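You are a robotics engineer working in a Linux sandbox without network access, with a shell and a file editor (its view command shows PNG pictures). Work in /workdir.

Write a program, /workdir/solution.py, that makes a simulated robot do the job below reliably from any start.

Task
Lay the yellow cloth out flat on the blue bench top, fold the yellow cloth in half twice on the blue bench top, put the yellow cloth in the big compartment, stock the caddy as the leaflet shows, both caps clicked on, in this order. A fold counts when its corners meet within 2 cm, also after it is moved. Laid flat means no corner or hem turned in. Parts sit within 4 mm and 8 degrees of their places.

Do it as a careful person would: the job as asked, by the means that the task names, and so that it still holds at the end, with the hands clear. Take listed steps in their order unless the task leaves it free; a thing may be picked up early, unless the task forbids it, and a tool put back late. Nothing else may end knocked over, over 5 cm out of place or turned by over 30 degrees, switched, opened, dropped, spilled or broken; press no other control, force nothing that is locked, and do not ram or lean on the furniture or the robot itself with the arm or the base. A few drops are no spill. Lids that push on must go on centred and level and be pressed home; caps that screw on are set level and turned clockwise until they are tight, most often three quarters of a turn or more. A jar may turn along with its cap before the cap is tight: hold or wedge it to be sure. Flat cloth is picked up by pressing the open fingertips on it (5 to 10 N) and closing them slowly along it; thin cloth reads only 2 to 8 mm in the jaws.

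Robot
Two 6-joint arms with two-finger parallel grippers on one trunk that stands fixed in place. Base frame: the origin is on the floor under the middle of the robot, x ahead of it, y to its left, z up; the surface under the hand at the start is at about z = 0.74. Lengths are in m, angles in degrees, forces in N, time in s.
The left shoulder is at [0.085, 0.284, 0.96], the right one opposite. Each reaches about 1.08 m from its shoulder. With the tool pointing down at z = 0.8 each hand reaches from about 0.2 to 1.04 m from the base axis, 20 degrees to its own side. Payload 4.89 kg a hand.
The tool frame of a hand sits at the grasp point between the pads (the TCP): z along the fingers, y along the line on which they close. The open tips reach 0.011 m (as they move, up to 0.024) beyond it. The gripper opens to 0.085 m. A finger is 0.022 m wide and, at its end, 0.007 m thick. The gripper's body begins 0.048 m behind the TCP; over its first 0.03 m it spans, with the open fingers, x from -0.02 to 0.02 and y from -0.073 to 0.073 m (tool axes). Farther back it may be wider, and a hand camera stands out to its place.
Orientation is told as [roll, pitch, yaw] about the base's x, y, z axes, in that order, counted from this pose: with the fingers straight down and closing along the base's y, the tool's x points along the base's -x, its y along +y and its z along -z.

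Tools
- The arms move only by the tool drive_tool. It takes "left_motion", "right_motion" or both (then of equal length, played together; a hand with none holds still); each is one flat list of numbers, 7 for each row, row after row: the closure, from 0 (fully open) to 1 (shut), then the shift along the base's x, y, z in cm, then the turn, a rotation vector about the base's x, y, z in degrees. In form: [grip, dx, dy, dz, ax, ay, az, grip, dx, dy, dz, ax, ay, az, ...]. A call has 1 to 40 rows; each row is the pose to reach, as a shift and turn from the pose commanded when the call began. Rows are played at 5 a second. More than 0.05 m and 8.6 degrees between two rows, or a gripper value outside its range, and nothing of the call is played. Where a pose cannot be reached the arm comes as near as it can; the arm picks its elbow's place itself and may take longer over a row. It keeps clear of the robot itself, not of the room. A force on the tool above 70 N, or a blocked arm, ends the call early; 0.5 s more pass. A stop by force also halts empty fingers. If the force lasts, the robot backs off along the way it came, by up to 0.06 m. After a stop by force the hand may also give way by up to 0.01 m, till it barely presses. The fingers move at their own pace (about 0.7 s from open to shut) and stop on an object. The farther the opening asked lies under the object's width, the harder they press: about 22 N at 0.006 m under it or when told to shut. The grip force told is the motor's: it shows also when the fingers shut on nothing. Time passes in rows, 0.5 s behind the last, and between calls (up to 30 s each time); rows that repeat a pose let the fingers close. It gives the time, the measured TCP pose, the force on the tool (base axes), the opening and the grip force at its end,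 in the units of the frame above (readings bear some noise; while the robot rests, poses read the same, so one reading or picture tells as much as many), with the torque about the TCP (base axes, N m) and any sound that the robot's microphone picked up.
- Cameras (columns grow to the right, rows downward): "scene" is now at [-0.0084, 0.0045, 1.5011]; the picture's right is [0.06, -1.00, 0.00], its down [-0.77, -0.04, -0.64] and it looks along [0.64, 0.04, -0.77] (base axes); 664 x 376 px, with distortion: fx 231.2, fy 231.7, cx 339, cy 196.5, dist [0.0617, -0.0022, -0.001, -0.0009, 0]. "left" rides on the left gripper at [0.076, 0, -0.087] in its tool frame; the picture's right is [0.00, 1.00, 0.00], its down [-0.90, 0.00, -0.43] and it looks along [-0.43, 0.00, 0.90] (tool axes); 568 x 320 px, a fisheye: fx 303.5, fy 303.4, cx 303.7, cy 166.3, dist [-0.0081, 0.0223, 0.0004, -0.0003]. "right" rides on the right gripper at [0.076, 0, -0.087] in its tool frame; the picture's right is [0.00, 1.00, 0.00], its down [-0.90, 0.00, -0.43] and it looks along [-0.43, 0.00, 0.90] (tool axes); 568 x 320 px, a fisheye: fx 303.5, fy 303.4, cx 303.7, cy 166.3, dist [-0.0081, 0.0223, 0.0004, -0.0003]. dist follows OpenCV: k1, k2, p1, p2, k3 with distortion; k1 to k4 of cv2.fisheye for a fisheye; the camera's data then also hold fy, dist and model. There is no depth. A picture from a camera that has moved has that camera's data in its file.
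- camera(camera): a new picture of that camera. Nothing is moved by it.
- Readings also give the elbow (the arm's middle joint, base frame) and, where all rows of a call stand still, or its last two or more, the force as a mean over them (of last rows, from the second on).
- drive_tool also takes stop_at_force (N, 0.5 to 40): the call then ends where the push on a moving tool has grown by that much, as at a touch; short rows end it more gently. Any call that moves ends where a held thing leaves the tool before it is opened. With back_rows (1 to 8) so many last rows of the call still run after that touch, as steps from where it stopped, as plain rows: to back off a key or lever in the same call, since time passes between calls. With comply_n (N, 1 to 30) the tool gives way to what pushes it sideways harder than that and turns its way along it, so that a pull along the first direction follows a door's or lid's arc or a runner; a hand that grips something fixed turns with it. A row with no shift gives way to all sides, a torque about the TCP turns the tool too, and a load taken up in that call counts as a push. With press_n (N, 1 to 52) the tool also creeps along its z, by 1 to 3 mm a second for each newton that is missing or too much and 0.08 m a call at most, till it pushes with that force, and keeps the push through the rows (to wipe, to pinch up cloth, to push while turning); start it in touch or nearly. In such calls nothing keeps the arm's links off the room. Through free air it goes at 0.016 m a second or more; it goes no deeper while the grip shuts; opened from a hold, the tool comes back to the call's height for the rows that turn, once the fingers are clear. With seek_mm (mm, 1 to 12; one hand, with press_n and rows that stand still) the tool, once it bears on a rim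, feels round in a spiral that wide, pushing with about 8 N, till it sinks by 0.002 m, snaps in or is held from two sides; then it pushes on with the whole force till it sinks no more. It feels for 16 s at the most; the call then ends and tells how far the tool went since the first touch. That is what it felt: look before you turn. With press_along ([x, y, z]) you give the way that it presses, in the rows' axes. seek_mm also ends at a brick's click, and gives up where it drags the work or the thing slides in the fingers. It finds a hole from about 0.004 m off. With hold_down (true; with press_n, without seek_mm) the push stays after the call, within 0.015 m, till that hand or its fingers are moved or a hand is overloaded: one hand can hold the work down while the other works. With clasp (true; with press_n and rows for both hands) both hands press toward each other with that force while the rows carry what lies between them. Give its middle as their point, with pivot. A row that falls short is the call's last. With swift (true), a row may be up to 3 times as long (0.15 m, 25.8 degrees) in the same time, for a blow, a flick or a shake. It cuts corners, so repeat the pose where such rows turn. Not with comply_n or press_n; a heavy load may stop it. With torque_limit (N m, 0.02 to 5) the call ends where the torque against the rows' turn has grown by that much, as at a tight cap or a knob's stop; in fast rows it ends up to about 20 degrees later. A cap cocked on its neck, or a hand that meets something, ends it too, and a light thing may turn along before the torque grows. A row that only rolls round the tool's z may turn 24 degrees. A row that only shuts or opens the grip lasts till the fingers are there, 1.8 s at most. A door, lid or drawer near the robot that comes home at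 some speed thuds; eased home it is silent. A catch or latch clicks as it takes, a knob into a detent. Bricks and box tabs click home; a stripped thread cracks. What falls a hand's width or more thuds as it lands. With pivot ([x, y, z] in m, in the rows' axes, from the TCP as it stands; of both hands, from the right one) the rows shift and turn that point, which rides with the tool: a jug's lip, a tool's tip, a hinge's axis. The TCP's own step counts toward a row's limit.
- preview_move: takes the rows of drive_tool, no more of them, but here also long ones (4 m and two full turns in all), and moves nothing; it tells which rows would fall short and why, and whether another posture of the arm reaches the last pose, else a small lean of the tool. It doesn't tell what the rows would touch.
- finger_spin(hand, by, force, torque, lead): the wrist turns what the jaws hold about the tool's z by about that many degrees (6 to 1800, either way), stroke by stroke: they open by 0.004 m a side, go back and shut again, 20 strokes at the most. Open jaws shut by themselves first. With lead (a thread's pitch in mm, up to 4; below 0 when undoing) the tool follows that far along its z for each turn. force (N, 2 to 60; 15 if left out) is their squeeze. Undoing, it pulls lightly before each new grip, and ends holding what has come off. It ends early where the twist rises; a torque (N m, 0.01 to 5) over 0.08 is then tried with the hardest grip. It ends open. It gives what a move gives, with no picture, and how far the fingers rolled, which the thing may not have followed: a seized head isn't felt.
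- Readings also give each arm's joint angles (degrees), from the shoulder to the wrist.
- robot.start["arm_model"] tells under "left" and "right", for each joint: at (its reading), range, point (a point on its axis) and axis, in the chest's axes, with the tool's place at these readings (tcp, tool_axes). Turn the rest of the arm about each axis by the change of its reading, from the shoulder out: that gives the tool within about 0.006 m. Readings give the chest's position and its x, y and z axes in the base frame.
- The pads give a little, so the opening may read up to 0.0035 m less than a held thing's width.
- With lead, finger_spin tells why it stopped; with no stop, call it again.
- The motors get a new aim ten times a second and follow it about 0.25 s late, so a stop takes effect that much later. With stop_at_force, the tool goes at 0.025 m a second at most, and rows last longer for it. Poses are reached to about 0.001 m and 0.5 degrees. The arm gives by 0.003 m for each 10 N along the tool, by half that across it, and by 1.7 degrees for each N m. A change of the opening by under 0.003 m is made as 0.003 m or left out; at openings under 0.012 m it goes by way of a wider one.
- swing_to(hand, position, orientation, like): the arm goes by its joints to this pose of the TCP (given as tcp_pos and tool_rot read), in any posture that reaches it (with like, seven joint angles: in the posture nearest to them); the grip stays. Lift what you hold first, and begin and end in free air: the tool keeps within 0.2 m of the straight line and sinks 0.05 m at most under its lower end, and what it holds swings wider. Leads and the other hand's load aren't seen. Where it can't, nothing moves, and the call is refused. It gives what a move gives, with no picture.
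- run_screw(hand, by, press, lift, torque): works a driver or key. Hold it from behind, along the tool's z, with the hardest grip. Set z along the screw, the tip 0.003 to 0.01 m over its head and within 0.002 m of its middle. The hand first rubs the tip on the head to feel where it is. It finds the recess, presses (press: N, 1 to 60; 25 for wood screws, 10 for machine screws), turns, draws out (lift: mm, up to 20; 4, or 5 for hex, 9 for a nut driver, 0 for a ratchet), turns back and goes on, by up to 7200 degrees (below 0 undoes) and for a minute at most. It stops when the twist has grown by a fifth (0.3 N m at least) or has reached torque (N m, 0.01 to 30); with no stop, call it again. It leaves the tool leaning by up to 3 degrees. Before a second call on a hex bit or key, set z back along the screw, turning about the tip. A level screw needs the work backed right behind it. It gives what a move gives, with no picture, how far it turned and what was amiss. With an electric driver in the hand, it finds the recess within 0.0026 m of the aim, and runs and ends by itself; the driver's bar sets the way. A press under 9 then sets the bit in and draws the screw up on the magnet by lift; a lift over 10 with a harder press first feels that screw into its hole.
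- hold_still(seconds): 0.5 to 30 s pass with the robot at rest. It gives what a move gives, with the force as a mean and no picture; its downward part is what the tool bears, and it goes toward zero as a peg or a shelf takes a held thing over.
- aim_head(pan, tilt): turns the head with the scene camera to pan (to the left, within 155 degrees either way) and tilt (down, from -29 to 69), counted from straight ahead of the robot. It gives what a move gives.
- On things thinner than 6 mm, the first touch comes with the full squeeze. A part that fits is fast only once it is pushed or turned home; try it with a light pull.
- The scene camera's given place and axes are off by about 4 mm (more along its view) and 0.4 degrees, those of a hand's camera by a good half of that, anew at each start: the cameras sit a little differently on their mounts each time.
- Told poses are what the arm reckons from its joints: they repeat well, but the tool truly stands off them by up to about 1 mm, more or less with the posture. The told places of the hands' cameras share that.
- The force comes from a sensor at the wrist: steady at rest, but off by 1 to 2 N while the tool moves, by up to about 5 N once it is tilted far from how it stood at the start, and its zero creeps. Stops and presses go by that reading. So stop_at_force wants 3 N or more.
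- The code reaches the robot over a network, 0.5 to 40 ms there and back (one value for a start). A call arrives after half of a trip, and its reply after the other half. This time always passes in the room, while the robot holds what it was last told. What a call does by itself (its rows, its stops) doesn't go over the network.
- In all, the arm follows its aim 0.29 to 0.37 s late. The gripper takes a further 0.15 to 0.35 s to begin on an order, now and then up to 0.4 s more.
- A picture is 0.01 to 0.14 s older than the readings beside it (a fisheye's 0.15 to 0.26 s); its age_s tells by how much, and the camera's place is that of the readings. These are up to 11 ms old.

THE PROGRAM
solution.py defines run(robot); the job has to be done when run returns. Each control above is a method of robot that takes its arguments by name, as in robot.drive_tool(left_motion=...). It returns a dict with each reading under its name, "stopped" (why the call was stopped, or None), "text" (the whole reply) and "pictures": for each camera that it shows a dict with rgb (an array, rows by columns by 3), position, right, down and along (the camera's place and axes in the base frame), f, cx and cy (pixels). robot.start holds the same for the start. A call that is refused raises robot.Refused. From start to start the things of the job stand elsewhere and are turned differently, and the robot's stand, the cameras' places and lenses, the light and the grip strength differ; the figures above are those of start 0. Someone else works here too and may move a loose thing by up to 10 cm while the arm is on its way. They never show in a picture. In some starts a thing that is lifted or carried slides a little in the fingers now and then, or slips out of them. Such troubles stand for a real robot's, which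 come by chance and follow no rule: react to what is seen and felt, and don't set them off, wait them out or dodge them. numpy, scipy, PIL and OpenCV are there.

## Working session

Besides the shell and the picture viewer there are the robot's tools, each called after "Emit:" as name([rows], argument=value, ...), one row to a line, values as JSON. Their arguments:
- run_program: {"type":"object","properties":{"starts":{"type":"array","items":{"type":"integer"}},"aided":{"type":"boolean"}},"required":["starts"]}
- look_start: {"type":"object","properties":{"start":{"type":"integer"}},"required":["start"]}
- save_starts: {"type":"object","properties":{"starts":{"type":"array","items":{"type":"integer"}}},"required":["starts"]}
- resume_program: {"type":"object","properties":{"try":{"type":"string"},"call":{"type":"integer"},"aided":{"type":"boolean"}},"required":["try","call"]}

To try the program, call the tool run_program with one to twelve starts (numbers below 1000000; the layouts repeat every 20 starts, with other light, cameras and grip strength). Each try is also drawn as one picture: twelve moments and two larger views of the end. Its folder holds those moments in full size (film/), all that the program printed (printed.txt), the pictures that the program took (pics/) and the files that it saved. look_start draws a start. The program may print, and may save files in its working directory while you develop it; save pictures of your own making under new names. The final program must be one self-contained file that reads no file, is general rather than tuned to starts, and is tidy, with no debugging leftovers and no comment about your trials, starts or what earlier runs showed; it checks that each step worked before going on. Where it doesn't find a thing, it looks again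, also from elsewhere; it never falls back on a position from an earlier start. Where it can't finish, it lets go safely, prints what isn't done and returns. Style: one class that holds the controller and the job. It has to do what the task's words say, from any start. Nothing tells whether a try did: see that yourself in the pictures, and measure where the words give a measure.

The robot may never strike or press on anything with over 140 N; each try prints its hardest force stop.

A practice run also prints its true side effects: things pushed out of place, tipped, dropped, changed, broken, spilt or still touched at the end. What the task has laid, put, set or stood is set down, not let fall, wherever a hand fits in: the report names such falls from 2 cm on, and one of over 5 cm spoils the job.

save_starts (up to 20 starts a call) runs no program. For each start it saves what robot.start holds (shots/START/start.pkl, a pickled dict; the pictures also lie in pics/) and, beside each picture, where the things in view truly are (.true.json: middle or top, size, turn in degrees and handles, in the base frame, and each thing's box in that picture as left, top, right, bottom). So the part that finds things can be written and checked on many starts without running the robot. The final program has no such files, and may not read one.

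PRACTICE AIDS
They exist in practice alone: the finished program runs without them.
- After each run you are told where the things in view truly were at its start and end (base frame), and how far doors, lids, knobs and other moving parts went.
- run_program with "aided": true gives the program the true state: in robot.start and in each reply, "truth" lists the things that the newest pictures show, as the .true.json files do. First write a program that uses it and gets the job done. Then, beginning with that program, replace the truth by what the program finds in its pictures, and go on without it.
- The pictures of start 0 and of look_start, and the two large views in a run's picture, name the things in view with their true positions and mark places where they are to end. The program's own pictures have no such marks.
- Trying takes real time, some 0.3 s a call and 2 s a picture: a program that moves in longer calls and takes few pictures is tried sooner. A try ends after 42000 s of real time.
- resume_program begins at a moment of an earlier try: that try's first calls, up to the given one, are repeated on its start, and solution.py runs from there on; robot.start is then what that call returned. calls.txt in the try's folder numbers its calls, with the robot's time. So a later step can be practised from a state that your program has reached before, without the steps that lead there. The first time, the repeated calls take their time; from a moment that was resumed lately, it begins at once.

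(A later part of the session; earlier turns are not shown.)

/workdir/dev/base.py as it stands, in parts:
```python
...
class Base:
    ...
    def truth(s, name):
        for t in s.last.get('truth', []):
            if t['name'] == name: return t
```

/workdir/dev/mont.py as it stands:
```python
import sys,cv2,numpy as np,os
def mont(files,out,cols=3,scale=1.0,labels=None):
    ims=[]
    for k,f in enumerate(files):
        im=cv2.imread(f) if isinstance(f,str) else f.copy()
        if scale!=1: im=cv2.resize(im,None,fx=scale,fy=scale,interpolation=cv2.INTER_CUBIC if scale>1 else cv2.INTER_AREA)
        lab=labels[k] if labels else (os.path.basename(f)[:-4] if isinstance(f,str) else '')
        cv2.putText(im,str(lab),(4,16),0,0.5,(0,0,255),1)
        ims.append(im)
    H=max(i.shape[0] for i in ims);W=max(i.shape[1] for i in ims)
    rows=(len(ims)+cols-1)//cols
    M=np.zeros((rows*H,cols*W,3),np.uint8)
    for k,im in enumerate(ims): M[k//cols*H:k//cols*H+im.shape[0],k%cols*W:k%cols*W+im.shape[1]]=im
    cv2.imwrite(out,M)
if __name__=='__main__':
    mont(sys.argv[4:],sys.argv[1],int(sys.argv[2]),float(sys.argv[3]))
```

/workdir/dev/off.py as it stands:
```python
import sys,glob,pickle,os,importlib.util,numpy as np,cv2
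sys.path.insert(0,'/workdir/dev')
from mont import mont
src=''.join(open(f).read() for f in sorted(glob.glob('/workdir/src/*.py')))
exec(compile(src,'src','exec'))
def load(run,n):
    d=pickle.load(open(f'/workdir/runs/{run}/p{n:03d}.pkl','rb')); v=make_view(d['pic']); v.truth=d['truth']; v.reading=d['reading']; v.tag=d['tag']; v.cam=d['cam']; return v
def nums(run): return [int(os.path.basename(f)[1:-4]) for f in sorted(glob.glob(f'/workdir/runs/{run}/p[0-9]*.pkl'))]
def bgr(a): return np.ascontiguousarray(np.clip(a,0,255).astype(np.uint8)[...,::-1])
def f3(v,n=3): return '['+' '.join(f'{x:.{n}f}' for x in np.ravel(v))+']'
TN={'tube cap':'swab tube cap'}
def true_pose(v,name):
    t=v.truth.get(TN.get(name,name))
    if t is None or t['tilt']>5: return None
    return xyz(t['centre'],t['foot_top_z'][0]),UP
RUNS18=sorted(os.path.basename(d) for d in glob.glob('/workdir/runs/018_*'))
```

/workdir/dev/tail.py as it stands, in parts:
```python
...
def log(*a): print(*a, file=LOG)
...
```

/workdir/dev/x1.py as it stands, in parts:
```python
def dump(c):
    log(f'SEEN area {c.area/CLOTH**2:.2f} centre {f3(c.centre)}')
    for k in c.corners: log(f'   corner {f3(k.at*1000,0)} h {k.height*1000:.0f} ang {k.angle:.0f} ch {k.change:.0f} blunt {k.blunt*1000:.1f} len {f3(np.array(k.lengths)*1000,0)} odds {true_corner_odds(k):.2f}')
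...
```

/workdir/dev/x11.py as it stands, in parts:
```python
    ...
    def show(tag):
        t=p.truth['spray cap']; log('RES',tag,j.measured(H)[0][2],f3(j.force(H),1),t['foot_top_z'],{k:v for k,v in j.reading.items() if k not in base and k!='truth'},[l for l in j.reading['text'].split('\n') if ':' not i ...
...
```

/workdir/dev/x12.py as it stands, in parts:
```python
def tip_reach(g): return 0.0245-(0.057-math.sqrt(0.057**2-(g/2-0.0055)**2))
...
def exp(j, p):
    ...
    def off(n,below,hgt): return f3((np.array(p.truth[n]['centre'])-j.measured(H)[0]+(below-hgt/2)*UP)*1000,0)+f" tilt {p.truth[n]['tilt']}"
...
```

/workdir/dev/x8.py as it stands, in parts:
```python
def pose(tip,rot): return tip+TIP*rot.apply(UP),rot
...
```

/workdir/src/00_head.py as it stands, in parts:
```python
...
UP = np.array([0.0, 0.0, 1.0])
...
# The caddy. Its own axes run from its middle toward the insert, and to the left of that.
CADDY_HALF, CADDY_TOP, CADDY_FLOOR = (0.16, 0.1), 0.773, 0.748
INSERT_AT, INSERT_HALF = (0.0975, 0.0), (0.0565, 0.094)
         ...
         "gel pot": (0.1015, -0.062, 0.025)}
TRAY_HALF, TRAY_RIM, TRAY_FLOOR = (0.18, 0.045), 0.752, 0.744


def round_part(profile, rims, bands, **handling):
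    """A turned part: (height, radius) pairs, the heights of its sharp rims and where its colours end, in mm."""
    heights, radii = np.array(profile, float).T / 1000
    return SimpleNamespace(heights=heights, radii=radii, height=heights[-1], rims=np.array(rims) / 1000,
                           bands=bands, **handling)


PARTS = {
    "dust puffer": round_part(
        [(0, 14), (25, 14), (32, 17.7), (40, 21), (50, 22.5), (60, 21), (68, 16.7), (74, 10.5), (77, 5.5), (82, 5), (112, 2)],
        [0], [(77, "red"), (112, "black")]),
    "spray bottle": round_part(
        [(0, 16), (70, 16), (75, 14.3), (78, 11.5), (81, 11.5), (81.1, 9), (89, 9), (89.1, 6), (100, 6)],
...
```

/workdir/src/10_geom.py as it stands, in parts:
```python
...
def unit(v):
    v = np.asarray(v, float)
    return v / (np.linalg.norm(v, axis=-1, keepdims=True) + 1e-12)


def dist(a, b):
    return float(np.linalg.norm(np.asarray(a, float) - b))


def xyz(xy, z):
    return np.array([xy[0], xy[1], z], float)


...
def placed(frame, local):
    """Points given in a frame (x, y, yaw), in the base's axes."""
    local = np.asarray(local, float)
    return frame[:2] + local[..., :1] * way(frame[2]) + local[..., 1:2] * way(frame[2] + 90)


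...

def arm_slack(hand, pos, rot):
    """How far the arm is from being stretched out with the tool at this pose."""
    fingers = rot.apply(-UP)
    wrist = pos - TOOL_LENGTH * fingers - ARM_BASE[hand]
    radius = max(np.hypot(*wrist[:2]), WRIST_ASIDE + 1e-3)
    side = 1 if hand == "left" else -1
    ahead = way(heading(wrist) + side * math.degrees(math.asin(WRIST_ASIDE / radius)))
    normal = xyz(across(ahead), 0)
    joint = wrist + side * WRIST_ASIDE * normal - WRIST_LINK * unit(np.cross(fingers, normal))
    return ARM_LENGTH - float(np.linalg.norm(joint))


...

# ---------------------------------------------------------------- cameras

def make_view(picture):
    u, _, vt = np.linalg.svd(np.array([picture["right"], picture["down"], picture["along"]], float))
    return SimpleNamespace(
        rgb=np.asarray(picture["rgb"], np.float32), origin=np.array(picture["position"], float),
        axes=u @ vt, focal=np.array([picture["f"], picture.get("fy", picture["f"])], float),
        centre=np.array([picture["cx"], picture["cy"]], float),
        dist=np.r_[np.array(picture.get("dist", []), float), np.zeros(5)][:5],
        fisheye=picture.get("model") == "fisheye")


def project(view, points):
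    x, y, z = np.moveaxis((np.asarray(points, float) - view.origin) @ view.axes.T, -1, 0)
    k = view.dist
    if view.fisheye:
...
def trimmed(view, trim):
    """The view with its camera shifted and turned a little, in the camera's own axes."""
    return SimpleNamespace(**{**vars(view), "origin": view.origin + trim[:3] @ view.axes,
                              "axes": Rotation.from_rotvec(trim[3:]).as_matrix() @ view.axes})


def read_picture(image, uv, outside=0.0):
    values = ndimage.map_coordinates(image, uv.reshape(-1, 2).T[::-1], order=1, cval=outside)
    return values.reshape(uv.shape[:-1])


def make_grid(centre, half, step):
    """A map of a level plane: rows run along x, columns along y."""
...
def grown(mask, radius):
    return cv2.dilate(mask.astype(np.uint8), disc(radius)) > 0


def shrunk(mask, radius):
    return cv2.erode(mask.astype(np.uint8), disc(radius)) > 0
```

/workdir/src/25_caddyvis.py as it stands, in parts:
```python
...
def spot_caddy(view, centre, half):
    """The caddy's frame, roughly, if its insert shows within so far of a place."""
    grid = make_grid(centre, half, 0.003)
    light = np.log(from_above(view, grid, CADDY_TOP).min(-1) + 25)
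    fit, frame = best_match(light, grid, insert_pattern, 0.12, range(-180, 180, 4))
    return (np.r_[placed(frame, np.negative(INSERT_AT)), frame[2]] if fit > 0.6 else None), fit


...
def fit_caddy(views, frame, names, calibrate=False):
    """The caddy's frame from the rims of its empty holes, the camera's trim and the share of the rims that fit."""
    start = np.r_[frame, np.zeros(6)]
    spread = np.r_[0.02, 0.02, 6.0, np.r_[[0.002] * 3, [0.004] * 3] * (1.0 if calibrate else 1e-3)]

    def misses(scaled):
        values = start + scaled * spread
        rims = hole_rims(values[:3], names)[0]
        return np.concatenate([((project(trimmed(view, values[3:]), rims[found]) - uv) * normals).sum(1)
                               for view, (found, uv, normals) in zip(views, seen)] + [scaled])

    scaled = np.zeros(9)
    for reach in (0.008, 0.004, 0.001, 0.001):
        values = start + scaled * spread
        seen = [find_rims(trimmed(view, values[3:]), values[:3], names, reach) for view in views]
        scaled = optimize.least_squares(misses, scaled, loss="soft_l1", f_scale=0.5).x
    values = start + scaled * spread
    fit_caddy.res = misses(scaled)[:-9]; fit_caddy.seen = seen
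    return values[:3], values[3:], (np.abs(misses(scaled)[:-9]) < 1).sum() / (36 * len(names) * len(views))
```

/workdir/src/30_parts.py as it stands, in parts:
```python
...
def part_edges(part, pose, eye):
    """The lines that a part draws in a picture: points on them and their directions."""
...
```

```bash
cd /workdir; python3 - <<'E'
s=open('src/00_head.py').read()
a=s.index('CADDY_HALF'); b=s.index('TRAY_HALF')
s=s[:a]+'''CADDY_HALF, CADDY_RIM, CADDY_FLOOR = (0.16, 0.1), 0.773, 0.748
INSERT_AT, INSERT_HALF, INSERT_TOP = (0.0975, 0.0), (0.0565, 0.094), 0.77
COMPARTMENT_AT = (-0.059, 0.0)
HOLES = {"dust puffer": (0.128, 0.06, 0.01512), "spray bottle": (0.072, 0.06, 0.01714),
         "swab tube": (0.128, 0.0, 0.01212), "key brush": (0.072, 0.0, 0.01212), "gel pot": (0.1, -0.062, 0.02507)}
'''+s[b:]
open('src/00_head.py','w').write(s)
s=open('src/25_caddyvis.py').read().replace('CADDY_TOP','INSERT_TOP')
s=s.replace('''    start = np.r_[frame, np.zeros(6)]
    spread = np.r_[0.02, 0.02, 6.0, np.r_[[0.002] * 3, [0.004] * 3] * (1.0 if calibrate else 1e-3)]
''','''    start = np.r_[frame, np.zeros(6), 0.35]
    spread = np.r_[0.02, 0.02, 6.0, np.r_[[0.002] * 3, [0.004] * 3] * (1.0 if calibrate else 1e-3), 0.15]
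''').replace('''values[3:]), rims[found]) - uv) * normals).sum(1)
''','''values[3:9]), rims[found]) - uv) * normals).sum(1)
                               - values[9]
''').replace('values[3:]','values[3:9]').replace('np.zeros(9)','np.zeros(10)').replace(':-9]',':-10]')
open('src/25_caddyvis.py','w').write(s)
E
cat > tmp/a.py <<'E'
exec(open('/workdir/dev/off.py').read())
TR={}
ims=[]
for run in RUNS18:
    V=[load(run,n) for n in (2,4,6,8)]
    fr,fit=spot_caddy(V[1],(0.62,0.12),0.3)
    f,trim,share=fit_caddy(V,fr,list(HOLES),True); TR[run]=(f,trim)
    print(run,f3(trim[:3]*1000,1),f3(np.degrees(trim[3:]),2),f'{share:.2f} rms {np.std(fit_caddy.res):.2f}')
pickle.dump(TR,open('tmp/trims.pkl','wb'))
run=RUNS18[0]
for run,n in ((RUNS18[0],12),(RUNS18[0],18),(RUNS18[3],14),(RUNS18[5],10)):
    v=trimmed(load(run,n),TR[run][1]); im=cv2.resize(bgr(v.rgb),None,fx=3,fy=3,interpolation=cv2.INTER_CUBIC)
    for name,part in PARTS.items():
        ps=true_pose(v,name)
        if ps is None: continue
        P,Dr=part_edges(part,ps,v.origin)
        for u in project(v,P): cv2.circle(im,tuple(int(round(a*3+1)) for a in u),1,(0,255,0),-1)
    ims.append(im[:620])
cv2.imwrite('tmp/a.png',np.vstack(ims[:2]))
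E
python3 tmp/a.py
```

```text
018_start21 [-1.1 0.8 -3.2] [0.13 -0.15 0.14] 1.00 rms 0.19
018_start22 [-2.5 1.5 3.3] [0.29 -0.11 -0.03] 1.00 rms 0.21
018_start23 [-0.9 0.9 -1.5] [0.06 -0.17 -0.08] 0.99 rms 0.18
018_start24 [-2.4 0.4 -4.3] [0.08 -0.40 0.07] 1.00 rms 0.17
018_start26 [0.4 -0.3 -0.4] [0.10 -0.14 0.13] 1.00 rms 0.16
018_start27 [-4.2 0.6 1.0] [-0.12 -0.21 0.18] 1.00 rms 0.17
018_start28 [1.7 0.7 3.5] [0.02 -0.18 0.04] 1.00 rms 0.17
018_start30 [0.0 -1.3 -1.2] [0.11 -0.17 0.11] 1.00 rms 0.16
018_start31 [0.8 -1.7 -4.3] [0.64 0.12 -0.60] 1.00 rms 0.26
018_start32 [0.4 -1.5 7.5] [0.51 0.27 -0.39] 1.00 rms 0.19
018_start34 [0.9 1.7 2.0] [-0.28 -0.05 -0.09] 1.00 rms 0.19
018_start37 [0.9 -2.0 0.4] [0.17 -0.22 -0.08] 1.00 rms 0.16
```

View /workdir/tmp/a.png

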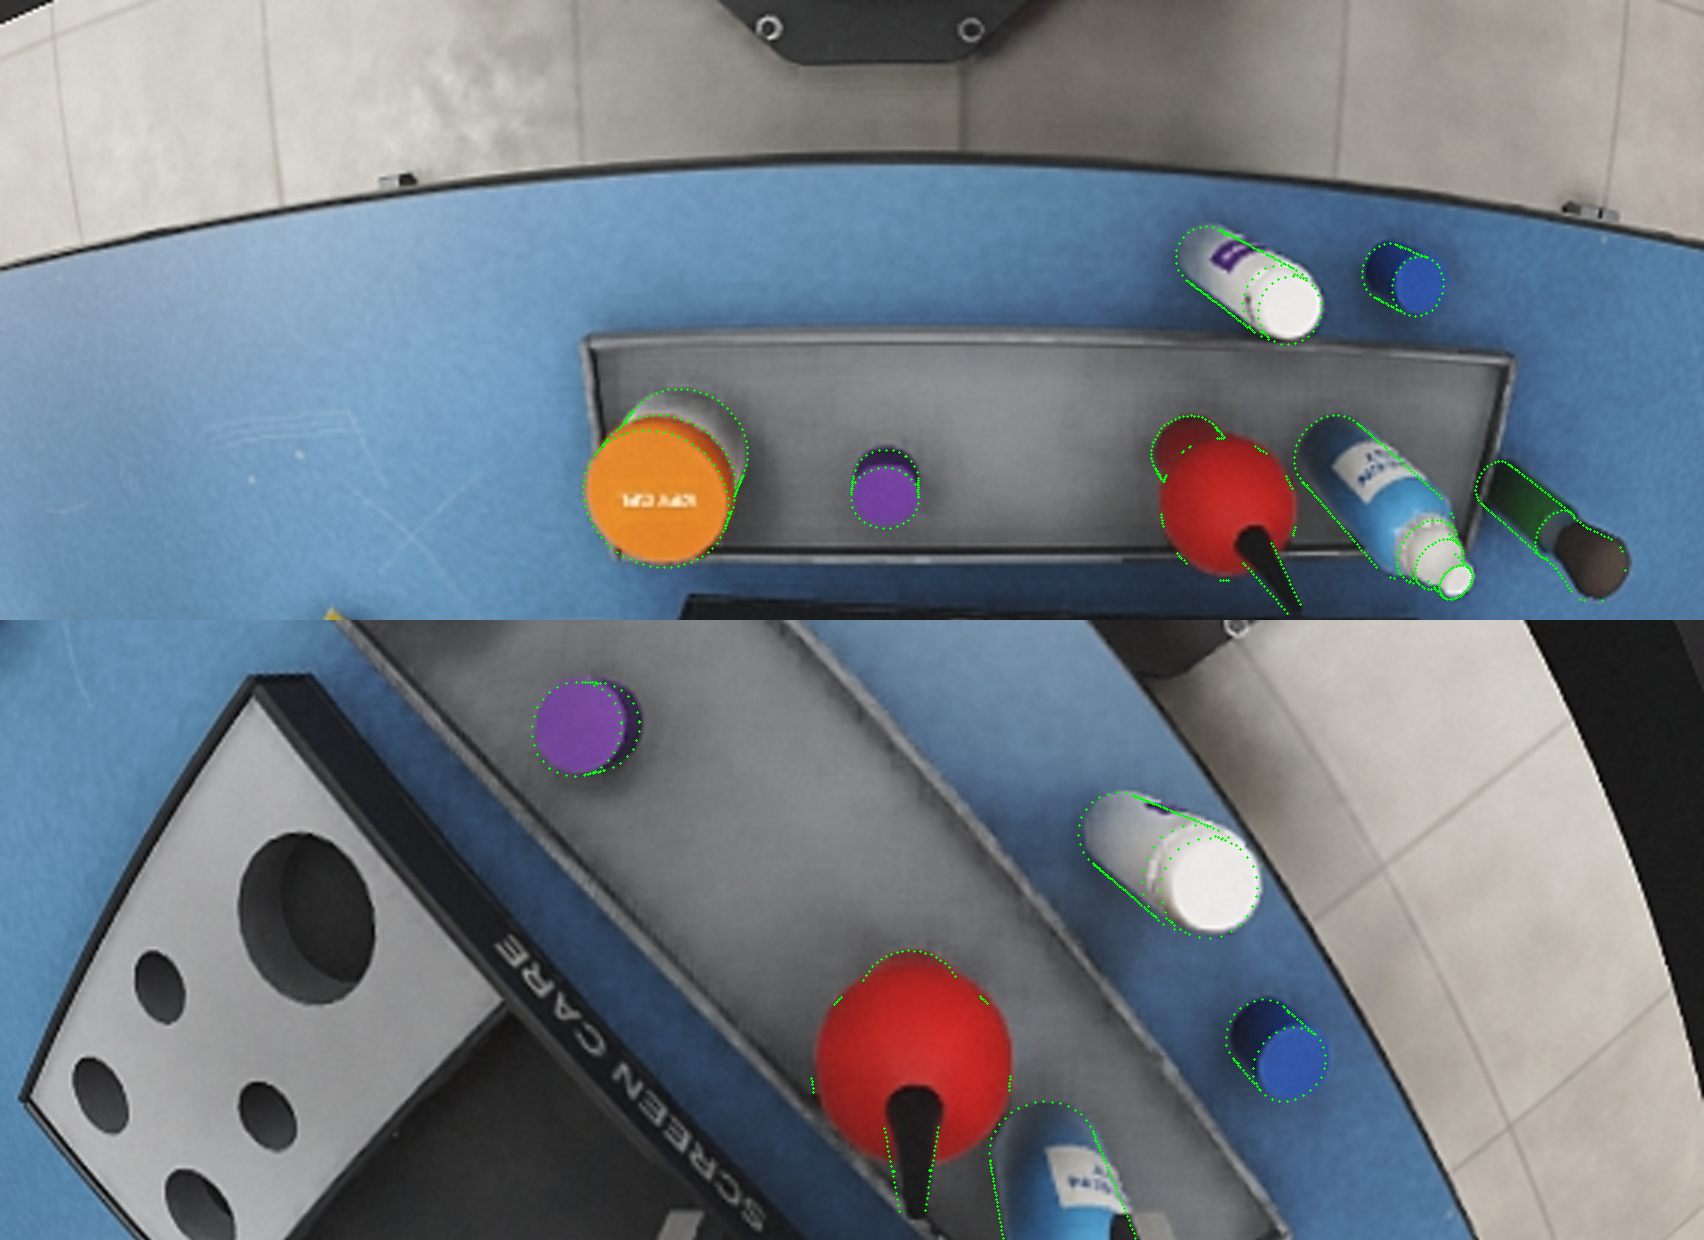

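```bash
cd /workdir; cat > src/30_parts.py <<'E'


# ---------------------------------------------------------------- seeing round parts

def radius_at(part, heights):
    return np.interp(heights, part.heights, part.radii, left=0, right=0)


def mantle(part, pose, heights, count):
    """Rings of points round a part, with their outward directions. A pose is (foot, axis)."""
    foot, axis = pose
    first = unit(np.cross(axis, [0.6, 0.8, 0.0] if abs(axis[2]) > 0.7 else UP))
    angles = np.linspace(0, 2 * np.pi, count, endpoint=False)[:, None]
    out = np.broadcast_to(np.cos(angles) * first + np.sin(angles) * np.cross(axis, first), (len(heights), count, 3))
    return foot + heights[:, None, None] * axis + radius_at(part, heights)[:, None, None] * out, out


def slope_at(part, heights):
    return (radius_at(part, heights + 1e-5) - radius_at(part, heights - 1e-5)) / 2e-5


def hidden(part, pose, points, eye):
    """Which points lie behind the part as seen from the eye."""
    distance = np.linalg.norm(eye - points, axis=-1, keepdims=True)
    nearest = np.maximum(((pose[0] + part.height / 2 * pose[1] - points) * (eye - points)).sum(-1, keepdims=True)
                         / distance - 0.06, 0)
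    probes = points + (nearest + np.arange(0.001, 0.125, 0.002)[:, None, None]) * (eye - points) / distance - pose[0]
    along = probes @ pose[1]
    aside = np.sqrt(np.maximum((probes ** 2).sum(-1) - along ** 2, 0))
    return (aside < radius_at(part, along) - 0.0004).any(0)


def part_edges(part, pose, eye):
    """The lines that a part draws in a picture: points on them and their directions."""
    foot, axis = pose
    rings, out = mantle(part, pose, part.heights, round(2600 * part.radii.max()))
    slopes = np.r_[1e6, np.diff(part.radii) / np.diff(part.heights), -1e6][:, None, None]
    below, above = (((out - s * axis) * (eye - rings)).sum(-1) > 0 for s in (slopes[:-1], slopes[1:]))
    drawn = (below != above) | np.isin(part.heights, part.rims)[:, None]
    points, directions = [rings[drawn]], [np.cross(axis, out)[drawn]]
    heights = np.arange(0.00125, part.height, 0.0025)
    radii, slopes, centres = radius_at(part, heights), slope_at(part, heights), foot + heights[:, None] * axis
    rise = (eye - centres) @ axis
    toward = eye - centres - rise[:, None] * axis
    cosines = (radii + slopes * rise) / np.linalg.norm(toward, axis=1)
    sines, grazed = np.sqrt(np.maximum(1 - cosines ** 2, 0)), np.abs(cosines) < 1
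    for side in (1, -1):
        out = cosines[:, None] * unit(toward) + side * sines[:, None] * np.cross(axis, unit(toward))
        points.append((centres + radii[:, None] * out)[grazed])
        directions.append((axis + slopes[:, None] * out)[grazed])
    points, directions = np.vstack(points), unit(np.vstack(directions))
    seen = ~hidden(part, pose, points, eye)
    return points[seen], directions[seen]


def part_faces(part, pose, eye):
    """Points of a part that face the eye: where they are, their colours' names and the areas that they show."""
    foot, axis = pose
    heights = np.arange(0.002, part.height, 0.004)
    rings, out = mantle(part, pose, heights, 12)
    areas = 0.004 * np.pi / 6 * radius_at(part, heights)[:, None, None] * (out - slope_at(part, heights)[:, None, None] * axis)
    points, areas, heights = rings.reshape(-1, 3), areas.reshape(-1, 3), np.repeat(heights, 12)
    for end, outward in ((part.height, axis), (0.0, -axis)):
        middle, rim = foot + end * axis, mantle(part, pose, np.array([end]), 8)[0][0]
        points = np.vstack([points, middle + 0.4 * (rim - middle), middle + 0.75 * (rim - middle)])
        areas = np.vstack([areas, np.tile(outward * np.pi * radius_at(part, end) ** 2 / 16, (16, 1))])
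        heights = np.r_[heights, np.full(16, end)]
    shown = (areas * unit(eye - points)).sum(1)
    seen = (shown > 0.25 * np.linalg.norm(areas, axis=1)) & ~hidden(part, pose, points, eye)
    bands = np.searchsorted([top for top, _ in part.bands], 1000 * heights[seen] - 0.01)
    return points[seen], np.array([colour for _, colour in part.bands])[bands], shown[seen]
E
cat > tmp/a.py <<'E'
exec(open('/workdir/dev/off.py').read())
TR=pickle.load(open('tmp/trims.pkl','rb'))
spots=np.array([(0.1,0.03),(0.1,0.0),(0.1,0.06),(0.1,-0.025),(0.06,-0.035),(0.14,-0.035),(0.06,0.028),(0.14,0.028)])
S={}
for run in RUNS18:
    f,trim=TR[run]; L=[]
    for n in (2,4,6,8,10,14):
        v=trimmed(load(run,n),trim); uv=project(v,np.insert(placed(f,spots),2,INSERT_TOP,1))
        g=np.median(np.stack([read_picture(v.rgb[...,k],uv) for k in range(3)],-1),0); L.append(g)
    G=np.median(L[:4],0)
    print(run,f3(G,0),f3([l.mean()/G.mean() for l in L],2))
    for n in nums(run)[4:]:
        v=trimmed(load(run,n),trim); rgb=v.rgb*180/G
        if n>18 and n not in nums(run)[-2:]: continue
        for name,part in PARTS.items():
            ps=true_pose(v,name)
            if ps is None: continue
            P,C,A=part_faces(part,ps,v.origin); uv=project(v,P)
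            if uv[:,1].max()>200 or uv.min()<1 or uv[:,0].max()>566: continue
            c=np.log(np.stack([read_picture(rgb[...,k],uv) for k in range(3)],-1)+12)
            for col in set(C):
                m=C==col; k=np.random.rand(m.sum())<A[m]/A.max(); cc=c[m][k]
                S.setdefault((name,col),[]).extend(np.c_[cc[:,0]-cc[:,1],cc[:,2]-cc[:,1],cc.max(1)])
for k,x in S.items():
    x=np.array(x); print(k,len(x),*[f3(np.percentile(x[:,i],[10,30,50,70,90]),2) for i in range(3)])
E
python3 tmp/a.py
```

```text
018_start21 [184 184 187] [1.10 1.04 0.95 0.96 0.83 0.52]
018_start22 [157 160 158] [0.99 1.08 0.90 1.01 0.85 0.38]
018_start23 [191 186 179] [1.04 0.97 1.01 0.99 0.90 0.69]
018_start24 [178 174 163] [1.05 1.02 0.98 0.98 0.86 0.20]
018_start26 [119 122 118] [1.13 0.95 1.04 0.96 0.96 0.19]
018_start27 [164 158 151] [1.06 0.98 1.02 0.98 0.93 0.42]
018_start28 [170 175 172] [0.99 1.05 1.01 0.93 0.97 0.69]
018_start30 [140 138 128] [1.17 0.98 1.02 0.97 0.94 0.19]
018_start31 [170 175 172] [1.11 0.98 1.02 0.94 0.86 0.36]
018_start32 [190 188 186] [1.07 1.01 0.99 0.99 0.87 0.49]
018_start34 [213 203 191] [0.99 0.99 1.04 1.01 0.97 0.42]
018_start37 [180 192 201] [1.13 1.01 0.99 0.99 0.99 1.09]
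('dust puffer', np.str_('black')) 107 [-0.09 -0.01 0.03 0.12 0.51] [-0.02 -0.01 0.01 0.04 0.10] [3.64 3.72 3.84 4.09 4.52]
('dust puffer', np.str_('red')) 903 [0.75 1.18 1.28 1.34 1.40] [-0.08 -0.06 -0.04 -0.03 -0.00] [4.63 5.00 5.16 5.27 5.37]
('spray cap', np.str_('blue')) 1147 [-0.51 -0.46 -0.41 -0.30 -0.10] [0.28 0.47 0.55 0.59 0.63] [4.31 4.74 5.15 5.23 5.30]
('swab tube', np.str_('white')) 729 [-0.02 0.01 0.02 0.04 0.25] [-0.05 -0.03 -0.01 0.02 0.42] [4.58 4.88 5.14 5.29 5.48]
('tube cap', np.str_('purple')) 1209 [0.18 0.39 0.43 0.46 0.50] [0.39 0.62 0.68 0.73 0.77] [4.37 5.03 5.12 5.19 5.26]
('gel pot', np.str_('orange')) 1086 [0.22 0.39 0.45 0.51 0.64] [-1.00 -0.94 -0.86 -0.74 -0.40] [5.34 5.45 5.51 5.56 5.63]
('spray bottle', np.str_('sky')) 1114 [-0.56 -0.47 -0.34 -0.15 -0.02] [0.03 0.12 0.22 0.27 0.32] [4.54 4.87 5.09 5.22 5.36]
('spray bottle', np.str_('white')) 284 [-0.01 0.00 0.01 0.02 0.03] [-0.04 -0.03 -0.02 -0.01 0.01] [5.21 5.34 5.42 5.49 5.53]
('key brush', np.str_('steel')) 110 [-0.28 -0.15 -0.08 -0.03 0.03] [-0.19 -0.08 -0.04 -0.01 0.05] [3.91 4.22 4.34 4.44 4.54]
('key brush', np.str_('green')) 393 [-0.49 -0.36 -0.26 -0.17 -0.08] [-0.42 -0.28 -0.19 -0.11 -0.01] [3.95 4.11 4.24 4.37 4.55]
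('key brush', np.str_('brown')) 916 [0.04 0.10 0.12 0.14 0.15] [-0.11 -0.10 -0.08 -0.06 -0.02] [4.08 4.28 4.39 4.48 4.60]
('gel pot', np.str_('steel')) 255 [0.00 0.02 0.04 0.06 0.09] [-0.06 -0.05 -0.03 -0.02 -0.00] [4.23 4.47 4.68 4.89 5.10]
```

```bash
cd /workdir; python3 - <<'E'
s=open('src/00_head.py').read()
a=s.index('def round_part')
s=s[:a]+'''# Colours as the logarithms of red over green, blue over green and brightness (the insert has 180): means, spreads.
COLOURS = {
    "red": ((1.25, -0.04, 5.1), (0.35, 0.15, 0.6)), "black": ((0.0, 0.0, 3.75), (0.2, 0.12, 0.35)),
    "blue": ((-0.42, 0.57, 4.9), (0.17, 0.13, 0.7)), "sky": ((-0.42, 0.22, 5.05), (0.25, 0.15, 0.45)),
    "white": ((0.0, -0.01, 5.5), (0.08, 0.08, 0.45)), "purple": ((0.42, 0.66, 4.9), (0.18, 0.2, 0.7)),
    "orange": ((0.47, -0.86, 5.5), (0.15, 0.25, 0.5)), "green": ((-0.28, -0.21, 4.25), (0.16, 0.16, 0.4)),
    "brown": ((0.13, -0.085, 4.4), (0.06, 0.06, 0.3)), "steel": ((0.0, -0.02, 4.5), (0.12, 0.1, 0.5)),
}


def round_part(profile, rims, bands, mark, **handling):
    """A turned part, in mm: (height, radius) pairs, its sharp rims, where its colours end, its most telling spot."""
    heights, radii = np.array(profile, float).T / 1000
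    return SimpleNamespace(heights=heights, radii=radii, height=heights[-1], rims=np.array(rims) / 1000, bands=bands,
                           mark=mark / 1000, colour=next(name for top, name in bands if top >= mark),
                           **{name: value / 1000 for name, value in handling.items()})


PARTS = {
    "dust puffer": round_part(
        [(0, 14), (25, 14), (32, 17.7), (40, 21), (50, 22.5), (60, 21), (68, 16.7), (74, 10.5), (77, 5.5), (82, 5), (112, 2)],
        [0], [(77, "red"), (112, "black")], 50),
    "spray bottle": round_part(
        [(0, 16), (70, 16), (75, 14.3), (78, 11.5), (81, 11.5), (81.1, 9), (89, 9), (89.1, 6), (100, 6)],
        [0, 89, 100], [(78, "sky"), (100, "white")], 88),
    "spray cap": round_part([(0, 11), (24, 11)], [0, 24], [(24, "blue")], 15),
    "swab tube": round_part([(0, 11), (70, 11), (70.1, 9.7), (79, 9.7)], [0, 79], [(79, "white")], 72),
    "key brush": round_part(
        [(0, 10.7), (48, 10.7), (49, 10), (60, 10), (76, 13), (81, 11.5), (83, 8)],
        [0], [(48, "green"), (59, "steel"), (83, "brown")], 74),
    "tube cap": round_part([(0, 12), (16, 12)], [0, 16], [(16, "purple")], 11),
    "gel pot": round_part([(0, 24), (30, 24), (30.1, 25), (44, 25)], [0, 30.1, 44], [(30, "steel"), (44, "orange")], 40),
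}
'''
open('src/00_head.py','w').write(s)
s=open('src/10_geom.py').read()
s=s.replace('''def arm_slack(''','''def tip_reach(opening):
    """How far the fingertips reach beyond the TCP; they swing on an arc as they open."""
    return 0.0245 - 0.057 + math.sqrt(0.057 ** 2 - (opening / 2 - 0.0055) ** 2)


def arm_slack(''')
s=s.replace('''# ---------------------------------------------------------------- cameras
''','''# ---------------------------------------------------------------- cameras

def finger_shadow(view, pos, rot, opening):
    """The pixels that a hand's own fingers hide."""
    shadow = np.zeros(view.rgb.shape[:2], np.uint8)
    half, tip = opening / 2, -tip_reach(opening)
    pieces = ([(0.011, half, half + 0.0075, tip), (0.011, half, half + 0.012, tip + 0.036)],
              [(0.013, half + 0.004, half + 0.02, tip + 0.028), (0.016, half / 2 - 0.004, half + 0.032, tip + 0.05),
               (0.02, 0.0, 0.07, 0.055)])
    for side, piece in itertools.product((1, -1), pieces):
        points = [(x, side * y, z) for wide, *ys, z in piece for x in (-wide, wide) for y in ys]
        cv2.fillConvexPoly(shadow, cv2.convexHull(np.int32(project(view, pos + rot.apply(points)).round())), 1)
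    return grown(shadow, 3)

''')
open('src/10_geom.py','w').write(s)
E
cat > tmp/a.py <<'E'
exec(open('/workdir/dev/off.py').read())
TR=pickle.load(open('tmp/trims.pkl','rb'))
run=RUNS18[0]; ims=[]
for n in (12,18,24,42,46,76,94,114):
    v=trimmed(load(run,n),TR[run][1]); r=v.reading
    sh=finger_shadow(v,np.array(r['left_tcp_pos']),Rotation.from_euler('xyz',r['left_tool_rot'],degrees=True),r['left_finger_gap'])
    im=bgr(v.rgb*1.3); im[sh&~shrunk(sh,1)]=(0,255,0); ims.append(cv2.resize(im,None,fx=1.3,fy=1.3))
cv2.imwrite('tmp/a.png',np.vstack([np.hstack(ims[i:i+2]) for i in (0,2,4,6)]))
E
python3 tmp/a.py
```

```text
(no output)
```

View /workdir/tmp/a.png

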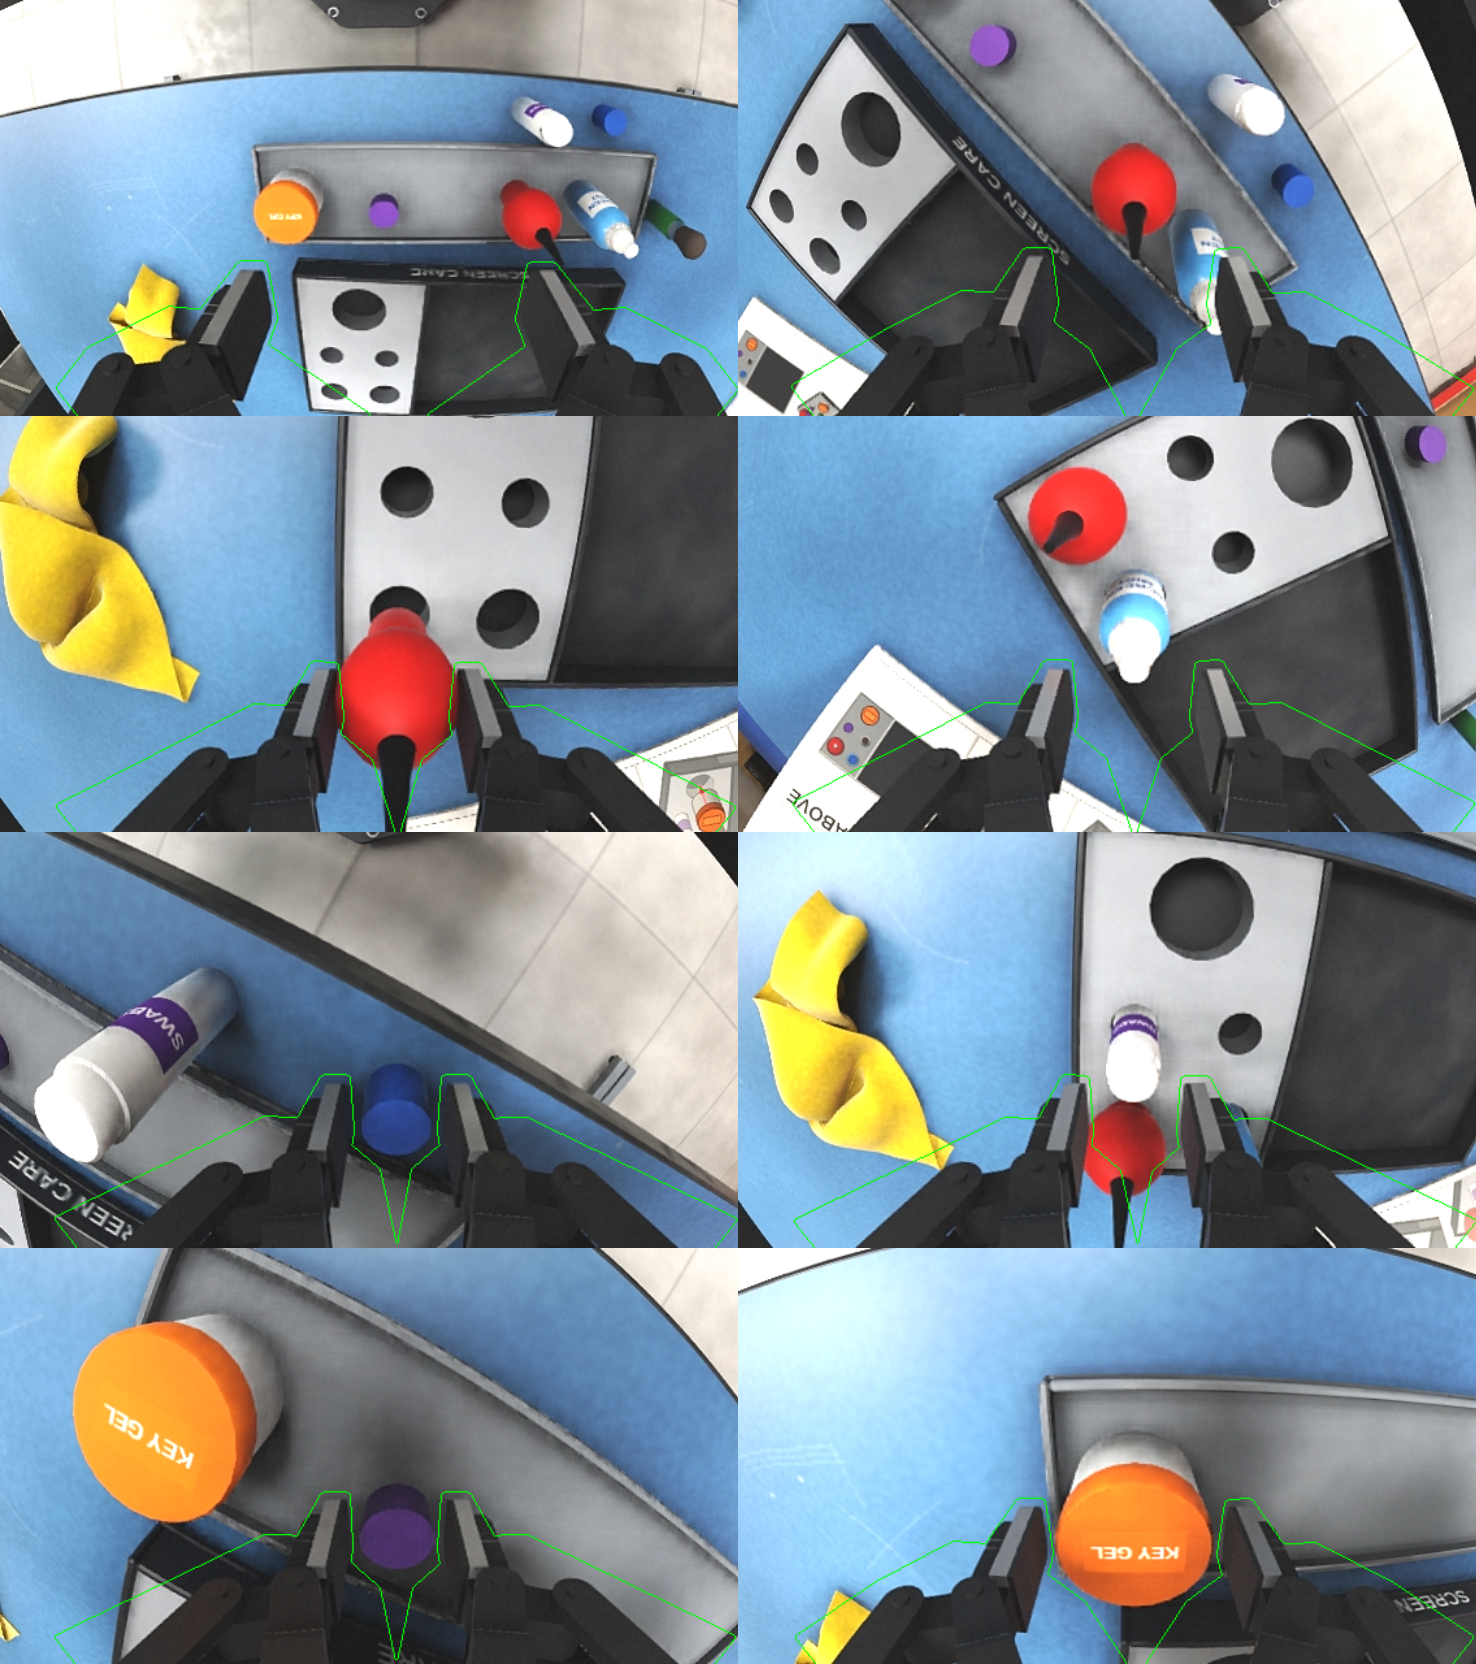

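```bash
cd /workdir; python3 - <<'E'
s=open('src/10_geom.py').read()
s=s.replace('''              [(0.013, half + 0.004, half + 0.02, tip + 0.028), (0.016, half / 2 - 0.004, half + 0.032, tip + 0.05),
               (0.02, 0.0, 0.07, 0.055)])''','''              [(0.013, half + 0.002, half + 0.022, tip + 0.035), (0.018, half, half + 0.04, tip + 0.06)])''').replace('return grown(shadow, 3)','return grown(shadow, 2)')
open('src/10_geom.py','w').write(s)
E
cat >> src/30_parts.py <<'E'


def study(view, white):
    """Add to a view its colour gradients and a map for each colour; white is how its camera shows the insert."""
    rgb = cv2.GaussianBlur(view.rgb * np.float32(180 / white), (0, 0), 0.8)
    level = np.log(rgb + 12)
    tones = np.dstack([level[..., 0] - level[..., 1], level[..., 2] - level[..., 1], level.max(-1)])
    view.colours = {}
    for name, (mean, spread) in COLOURS.items():
        likeness = np.exp(-0.5 * (((tones - np.float32(mean)) / np.float32(spread)) ** 2).sum(-1))
        view.colours[name] = likeness - cv2.blur(likeness, (121, 121))
    layers = np.dstack([np.sqrt(rgb) / 4, 1.5 * tones[..., :2]])
    gy, gx = np.gradient(layers, axis=(0, 1))
    view.tensor = [(a * b).sum(-1) for a, b in ((gx, gx), (gx, gy), (gy, gy))]
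    view.valid = (~view.shadow).astype(np.float32)
    return view


def likeness(views, part, pose, shifts, least=0.6):
    """How well the pictures show the part at a pose, for each of some shifts of it: 0 for not at all, up to 1."""
    total, weight = np.zeros(len(shifts)), np.zeros(len(shifts))
    for view in views:
        points, directions = part_edges(part, pose, view.origin)
        normals = unit(project(view, points + 0.001 * directions) - project(view, points)) @ [[0, 1], [-1, 0]]
        uv = project(view, points + shifts[:, None])
        (x, y), (xx, xy, yy) = normals.T, (read_picture(layer, uv) for layer in view.tensor)
        crossing_edge = np.maximum(x * x * xx + 2 * x * y * xy + y * y * yy, 0)
        strength = np.sqrt(crossing_edge)
        edges = strength / (strength + 0.1) * (2 * crossing_edge / (xx + yy + 1e-5) - 1)
        valid = read_picture(view.valid, uv)
        points, colours, areas = part_faces(part, pose, view.origin)
        uv = project(view, points + shifts[:, None])
        faces = np.zeros(uv.shape[:-1])
        for colour in set(colours):
            faces[:, colours == colour] = read_picture(view.colours[colour], uv[:, colours == colour])
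        shown = read_picture(view.valid, uv) * areas / areas.sum()
        share = valid.mean(1)
        total += 0.7 * (edges * valid).mean(1) + 0.5 * share * (faces * shown).sum(1) / (shown.sum(1) + 0.1)
        weight += share
    return total / np.maximum(weight, least)


def settle(views, part, pose, reach, directions=((1, 0, 0), (0, 1, 0)), least=0.6):
    """Shift a pose within a reach to where the pictures show the part best; gives the pose and its likeness."""
    foot, axis = pose
    while True:
        count = 9 if reach > 0.006 else 4
        steps = np.linspace(-reach, reach, 2 * count + 1)
        shifts = np.array(list(itertools.product(steps, repeat=len(directions)))) @ np.array(directions, float)
        scores = likeness(views, part, (foot, axis), shifts, least)
        foot, reach = foot + shifts[np.argmax(scores)], 1.2 * reach / count
        if reach < 0.0002:
            return (foot, axis), float(scores.max())


def colour_peaks(views, colour, grid, z, count):
    """The places on a level plane at which the pictures agree best on a colour."""
    points = np.dstack([grid.xy, np.full(grid.shape, z)])
    total, seen = np.zeros(grid.shape), np.zeros(grid.shape)
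    for view in views:
        uv = project(view, points)
        valid = read_picture(view.valid, uv)
        total, seen = total + valid * read_picture(view.colours[colour], uv), seen + valid
    agreed = ndimage.gaussian_filter(total / (seen + 0.5), 0.005 / grid.step)
    peaks = (agreed == ndimage.maximum_filter(agreed, round(0.025 / grid.step))) & (agreed > 0.1)
    return grid.xy[peaks][np.argsort(-agreed[peaks])[:count]]
E
cat >> dev/off.py <<'E'
SPOTS=np.array([(0.1,0.03),(0.1,0.0),(0.1,0.06),(0.1,-0.025),(0.06,-0.035),(0.14,-0.035),(0.06,0.028),(0.14,0.028)])
_W={}
def prep(run,n):
    if run not in _W:
        V=[load(run,k) for k in (2,4,6,8)]
        f,trim,_=fit_caddy(V,spot_caddy(V[1],(0.62,0.12),0.3)[0],list(HOLES),True)
        _W[run]=(f,trim,np.median([[np.median(read_picture(v.rgb[...,k],project(trimmed(v,trim),np.insert(placed(f,SPOTS),2,INSERT_TOP,1)))) for k in range(3)] for v in V],0))
    f,trim,white=_W[run]; v=trimmed(load(run,n),trim); r=v.reading
    v.pos,v.rot,v.gap=np.array(r['left_tcp_pos']),Rotation.from_euler('xyz',r['left_tool_rot'],degrees=True),r['left_finger_gap']
    v.shadow=finger_shadow(v,v.pos,v.rot,v.gap)
    return study(v,white)
E
cat > tmp/a.py <<'E'
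exec(open('/workdir/dev/off.py').read())
import time
for run in RUNS18:
    V=[prep(run,n) for n in (10,12,14,16)]; t0=time.time()
    tray=np.array(V[0].truth['stock tray']['centre'][:2]); grid=make_grid(tray,(0.16,0.42),0.003); out=[]
    for name,part in PARTS.items():
        T=true_pose(V[-1],name); R=[]
        for p in colour_peaks(V,part.colour,grid,0.742+part.mark,4):
            ps,sc=settle(V,part,(xyz(p,0.742),UP),0.009,least=1.5); R.append((sc,ps[0]))
        good=[(s,p) for s,p in R if T is not None and dist(p[:2],T[0][:2])<0.006]; bad=[s for s,p in R if T is None or dist(p[:2],T[0][:2])>=0.006]
        out.append(name[-6:]+(f' {good[0][0]:.2f}({dist(good[0][1][:2],T[0][:2])*1000:.1f})' if good else ' MISS     ')+f'/{max(bad+[0]):.2f}')
    print(run[-2:],' | '.join(out),f'{time.time()-t0:.1f}')
E
python3 tmp/a.py
```

```text
21 puffer 0.72(0.4)/0.00 | bottle 0.47(0.9)/0.08 | ay cap 0.71(1.6)/0.00 | b tube 0.63(1.6)/0.24 |  brush 0.63(1.8)/0.00 | be cap 0.83(0.2)/0.00 | el pot 0.60(4.1)/0.00 2.5
22 puffer 0.73(0.4)/0.00 | bottle 0.44(0.8)/0.21 | ay cap 0.69(1.4)/0.00 | b tube 0.63(1.0)/0.24 |  brush MISS     /0.23 | be cap 0.78(1.1)/0.00 | el pot 0.73(0.9)/0.00 2.4
23 puffer 0.74(1.3)/0.00 | bottle 0.40(0.7)/0.13 | ay cap 0.77(1.4)/0.00 | b tube 0.58(0.9)/0.34 |  brush 0.64(1.1)/0.00 | be cap 0.77(0.8)/0.00 | el pot 0.67(1.9)/0.16 2.4
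24 puffer 0.71(0.6)/0.00 | bottle 0.49(1.3)/0.11 | ay cap 0.76(1.1)/0.00 | b tube 0.58(0.9)/0.27 |  brush 0.68(1.5)/0.00 | be cap 0.83(0.2)/0.00 | el pot 0.73(1.0)/0.10 2.8
26 puffer 0.73(1.2)/0.00 | bottle 0.38(1.3)/0.09 | ay cap 0.68(2.6)/0.00 | b tube 0.57(0.9)/0.24 |  brush 0.62(1.2)/0.00 | be cap 0.74(0.9)/0.00 | el pot 0.66(1.2)/0.28 3.0
27 puffer 0.66(1.9)/0.00 | bottle 0.54(1.9)/0.16 | ay cap 0.69(3.0)/0.00 | b tube 0.52(2.7)/0.29 |  brush 0.59(2.0)/0.11 | be cap 0.83(1.4)/0.00 | el pot 0.66(1.9)/0.16 3.1
28 puffer 0.73(1.1)/0.00 | bottle 0.58(1.2)/0.14 | ay cap 0.63(1.0)/0.00 | b tube 0.65(0.6)/0.30 |  brush 0.65(1.0)/0.00 | be cap 0.84(0.9)/0.00 | el pot 0.70(1.1)/0.08 2.8
30 puffer 0.66(1.7)/0.00 | bottle 0.44(1.9)/0.10 | ay cap 0.56(3.2)/0.00 | b tube 0.57(1.3)/0.30 |  brush 0.59(1.5)/0.00 | be cap 0.82(2.3)/0.00 | el pot 0.69(1.5)/0.12 2.8
31 puffer 0.70(1.0)/0.00 | bottle 0.47(0.8)/0.08 | ay cap 0.71(0.7)/0.00 | b tube 0.55(1.2)/0.30 |  brush 0.67(0.9)/0.00 | be cap 0.59(1.5)/0.00 | el pot 0.67(1.3)/0.00 2.6
32 puffer 0.70(0.7)/0.00 | bottle 0.47(0.7)/0.10 | ay cap 0.78(0.2)/0.00 | b tube 0.57(1.1)/0.30 |  brush 0.62(1.1)/0.00 | be cap 0.76(2.0)/0.00 | el pot 0.74(1.2)/0.16 3.0
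34 puffer 0.72(1.6)/0.00 | bottle 0.48(0.8)/0.10 | ay cap 0.68(0.5)/0.00 | b tube 0.54(1.3)/0.26 |  brush 0.56(1.6)/0.12 | be cap 0.81(1.6)/0.00 | el pot MISS     /0.20 2.9
37 puffer 0.75(0.9)/0.00 | bottle 0.53(0.5)/0.19 | ay cap 0.60(1.7)/0.00 | b tube 0.56(0.3)/0.25 |  brush 0.59(0.5)/0.00 | be cap 0.67(0.4)/0.00 | el pot 0.72(1.0)/0.14 3.0
```

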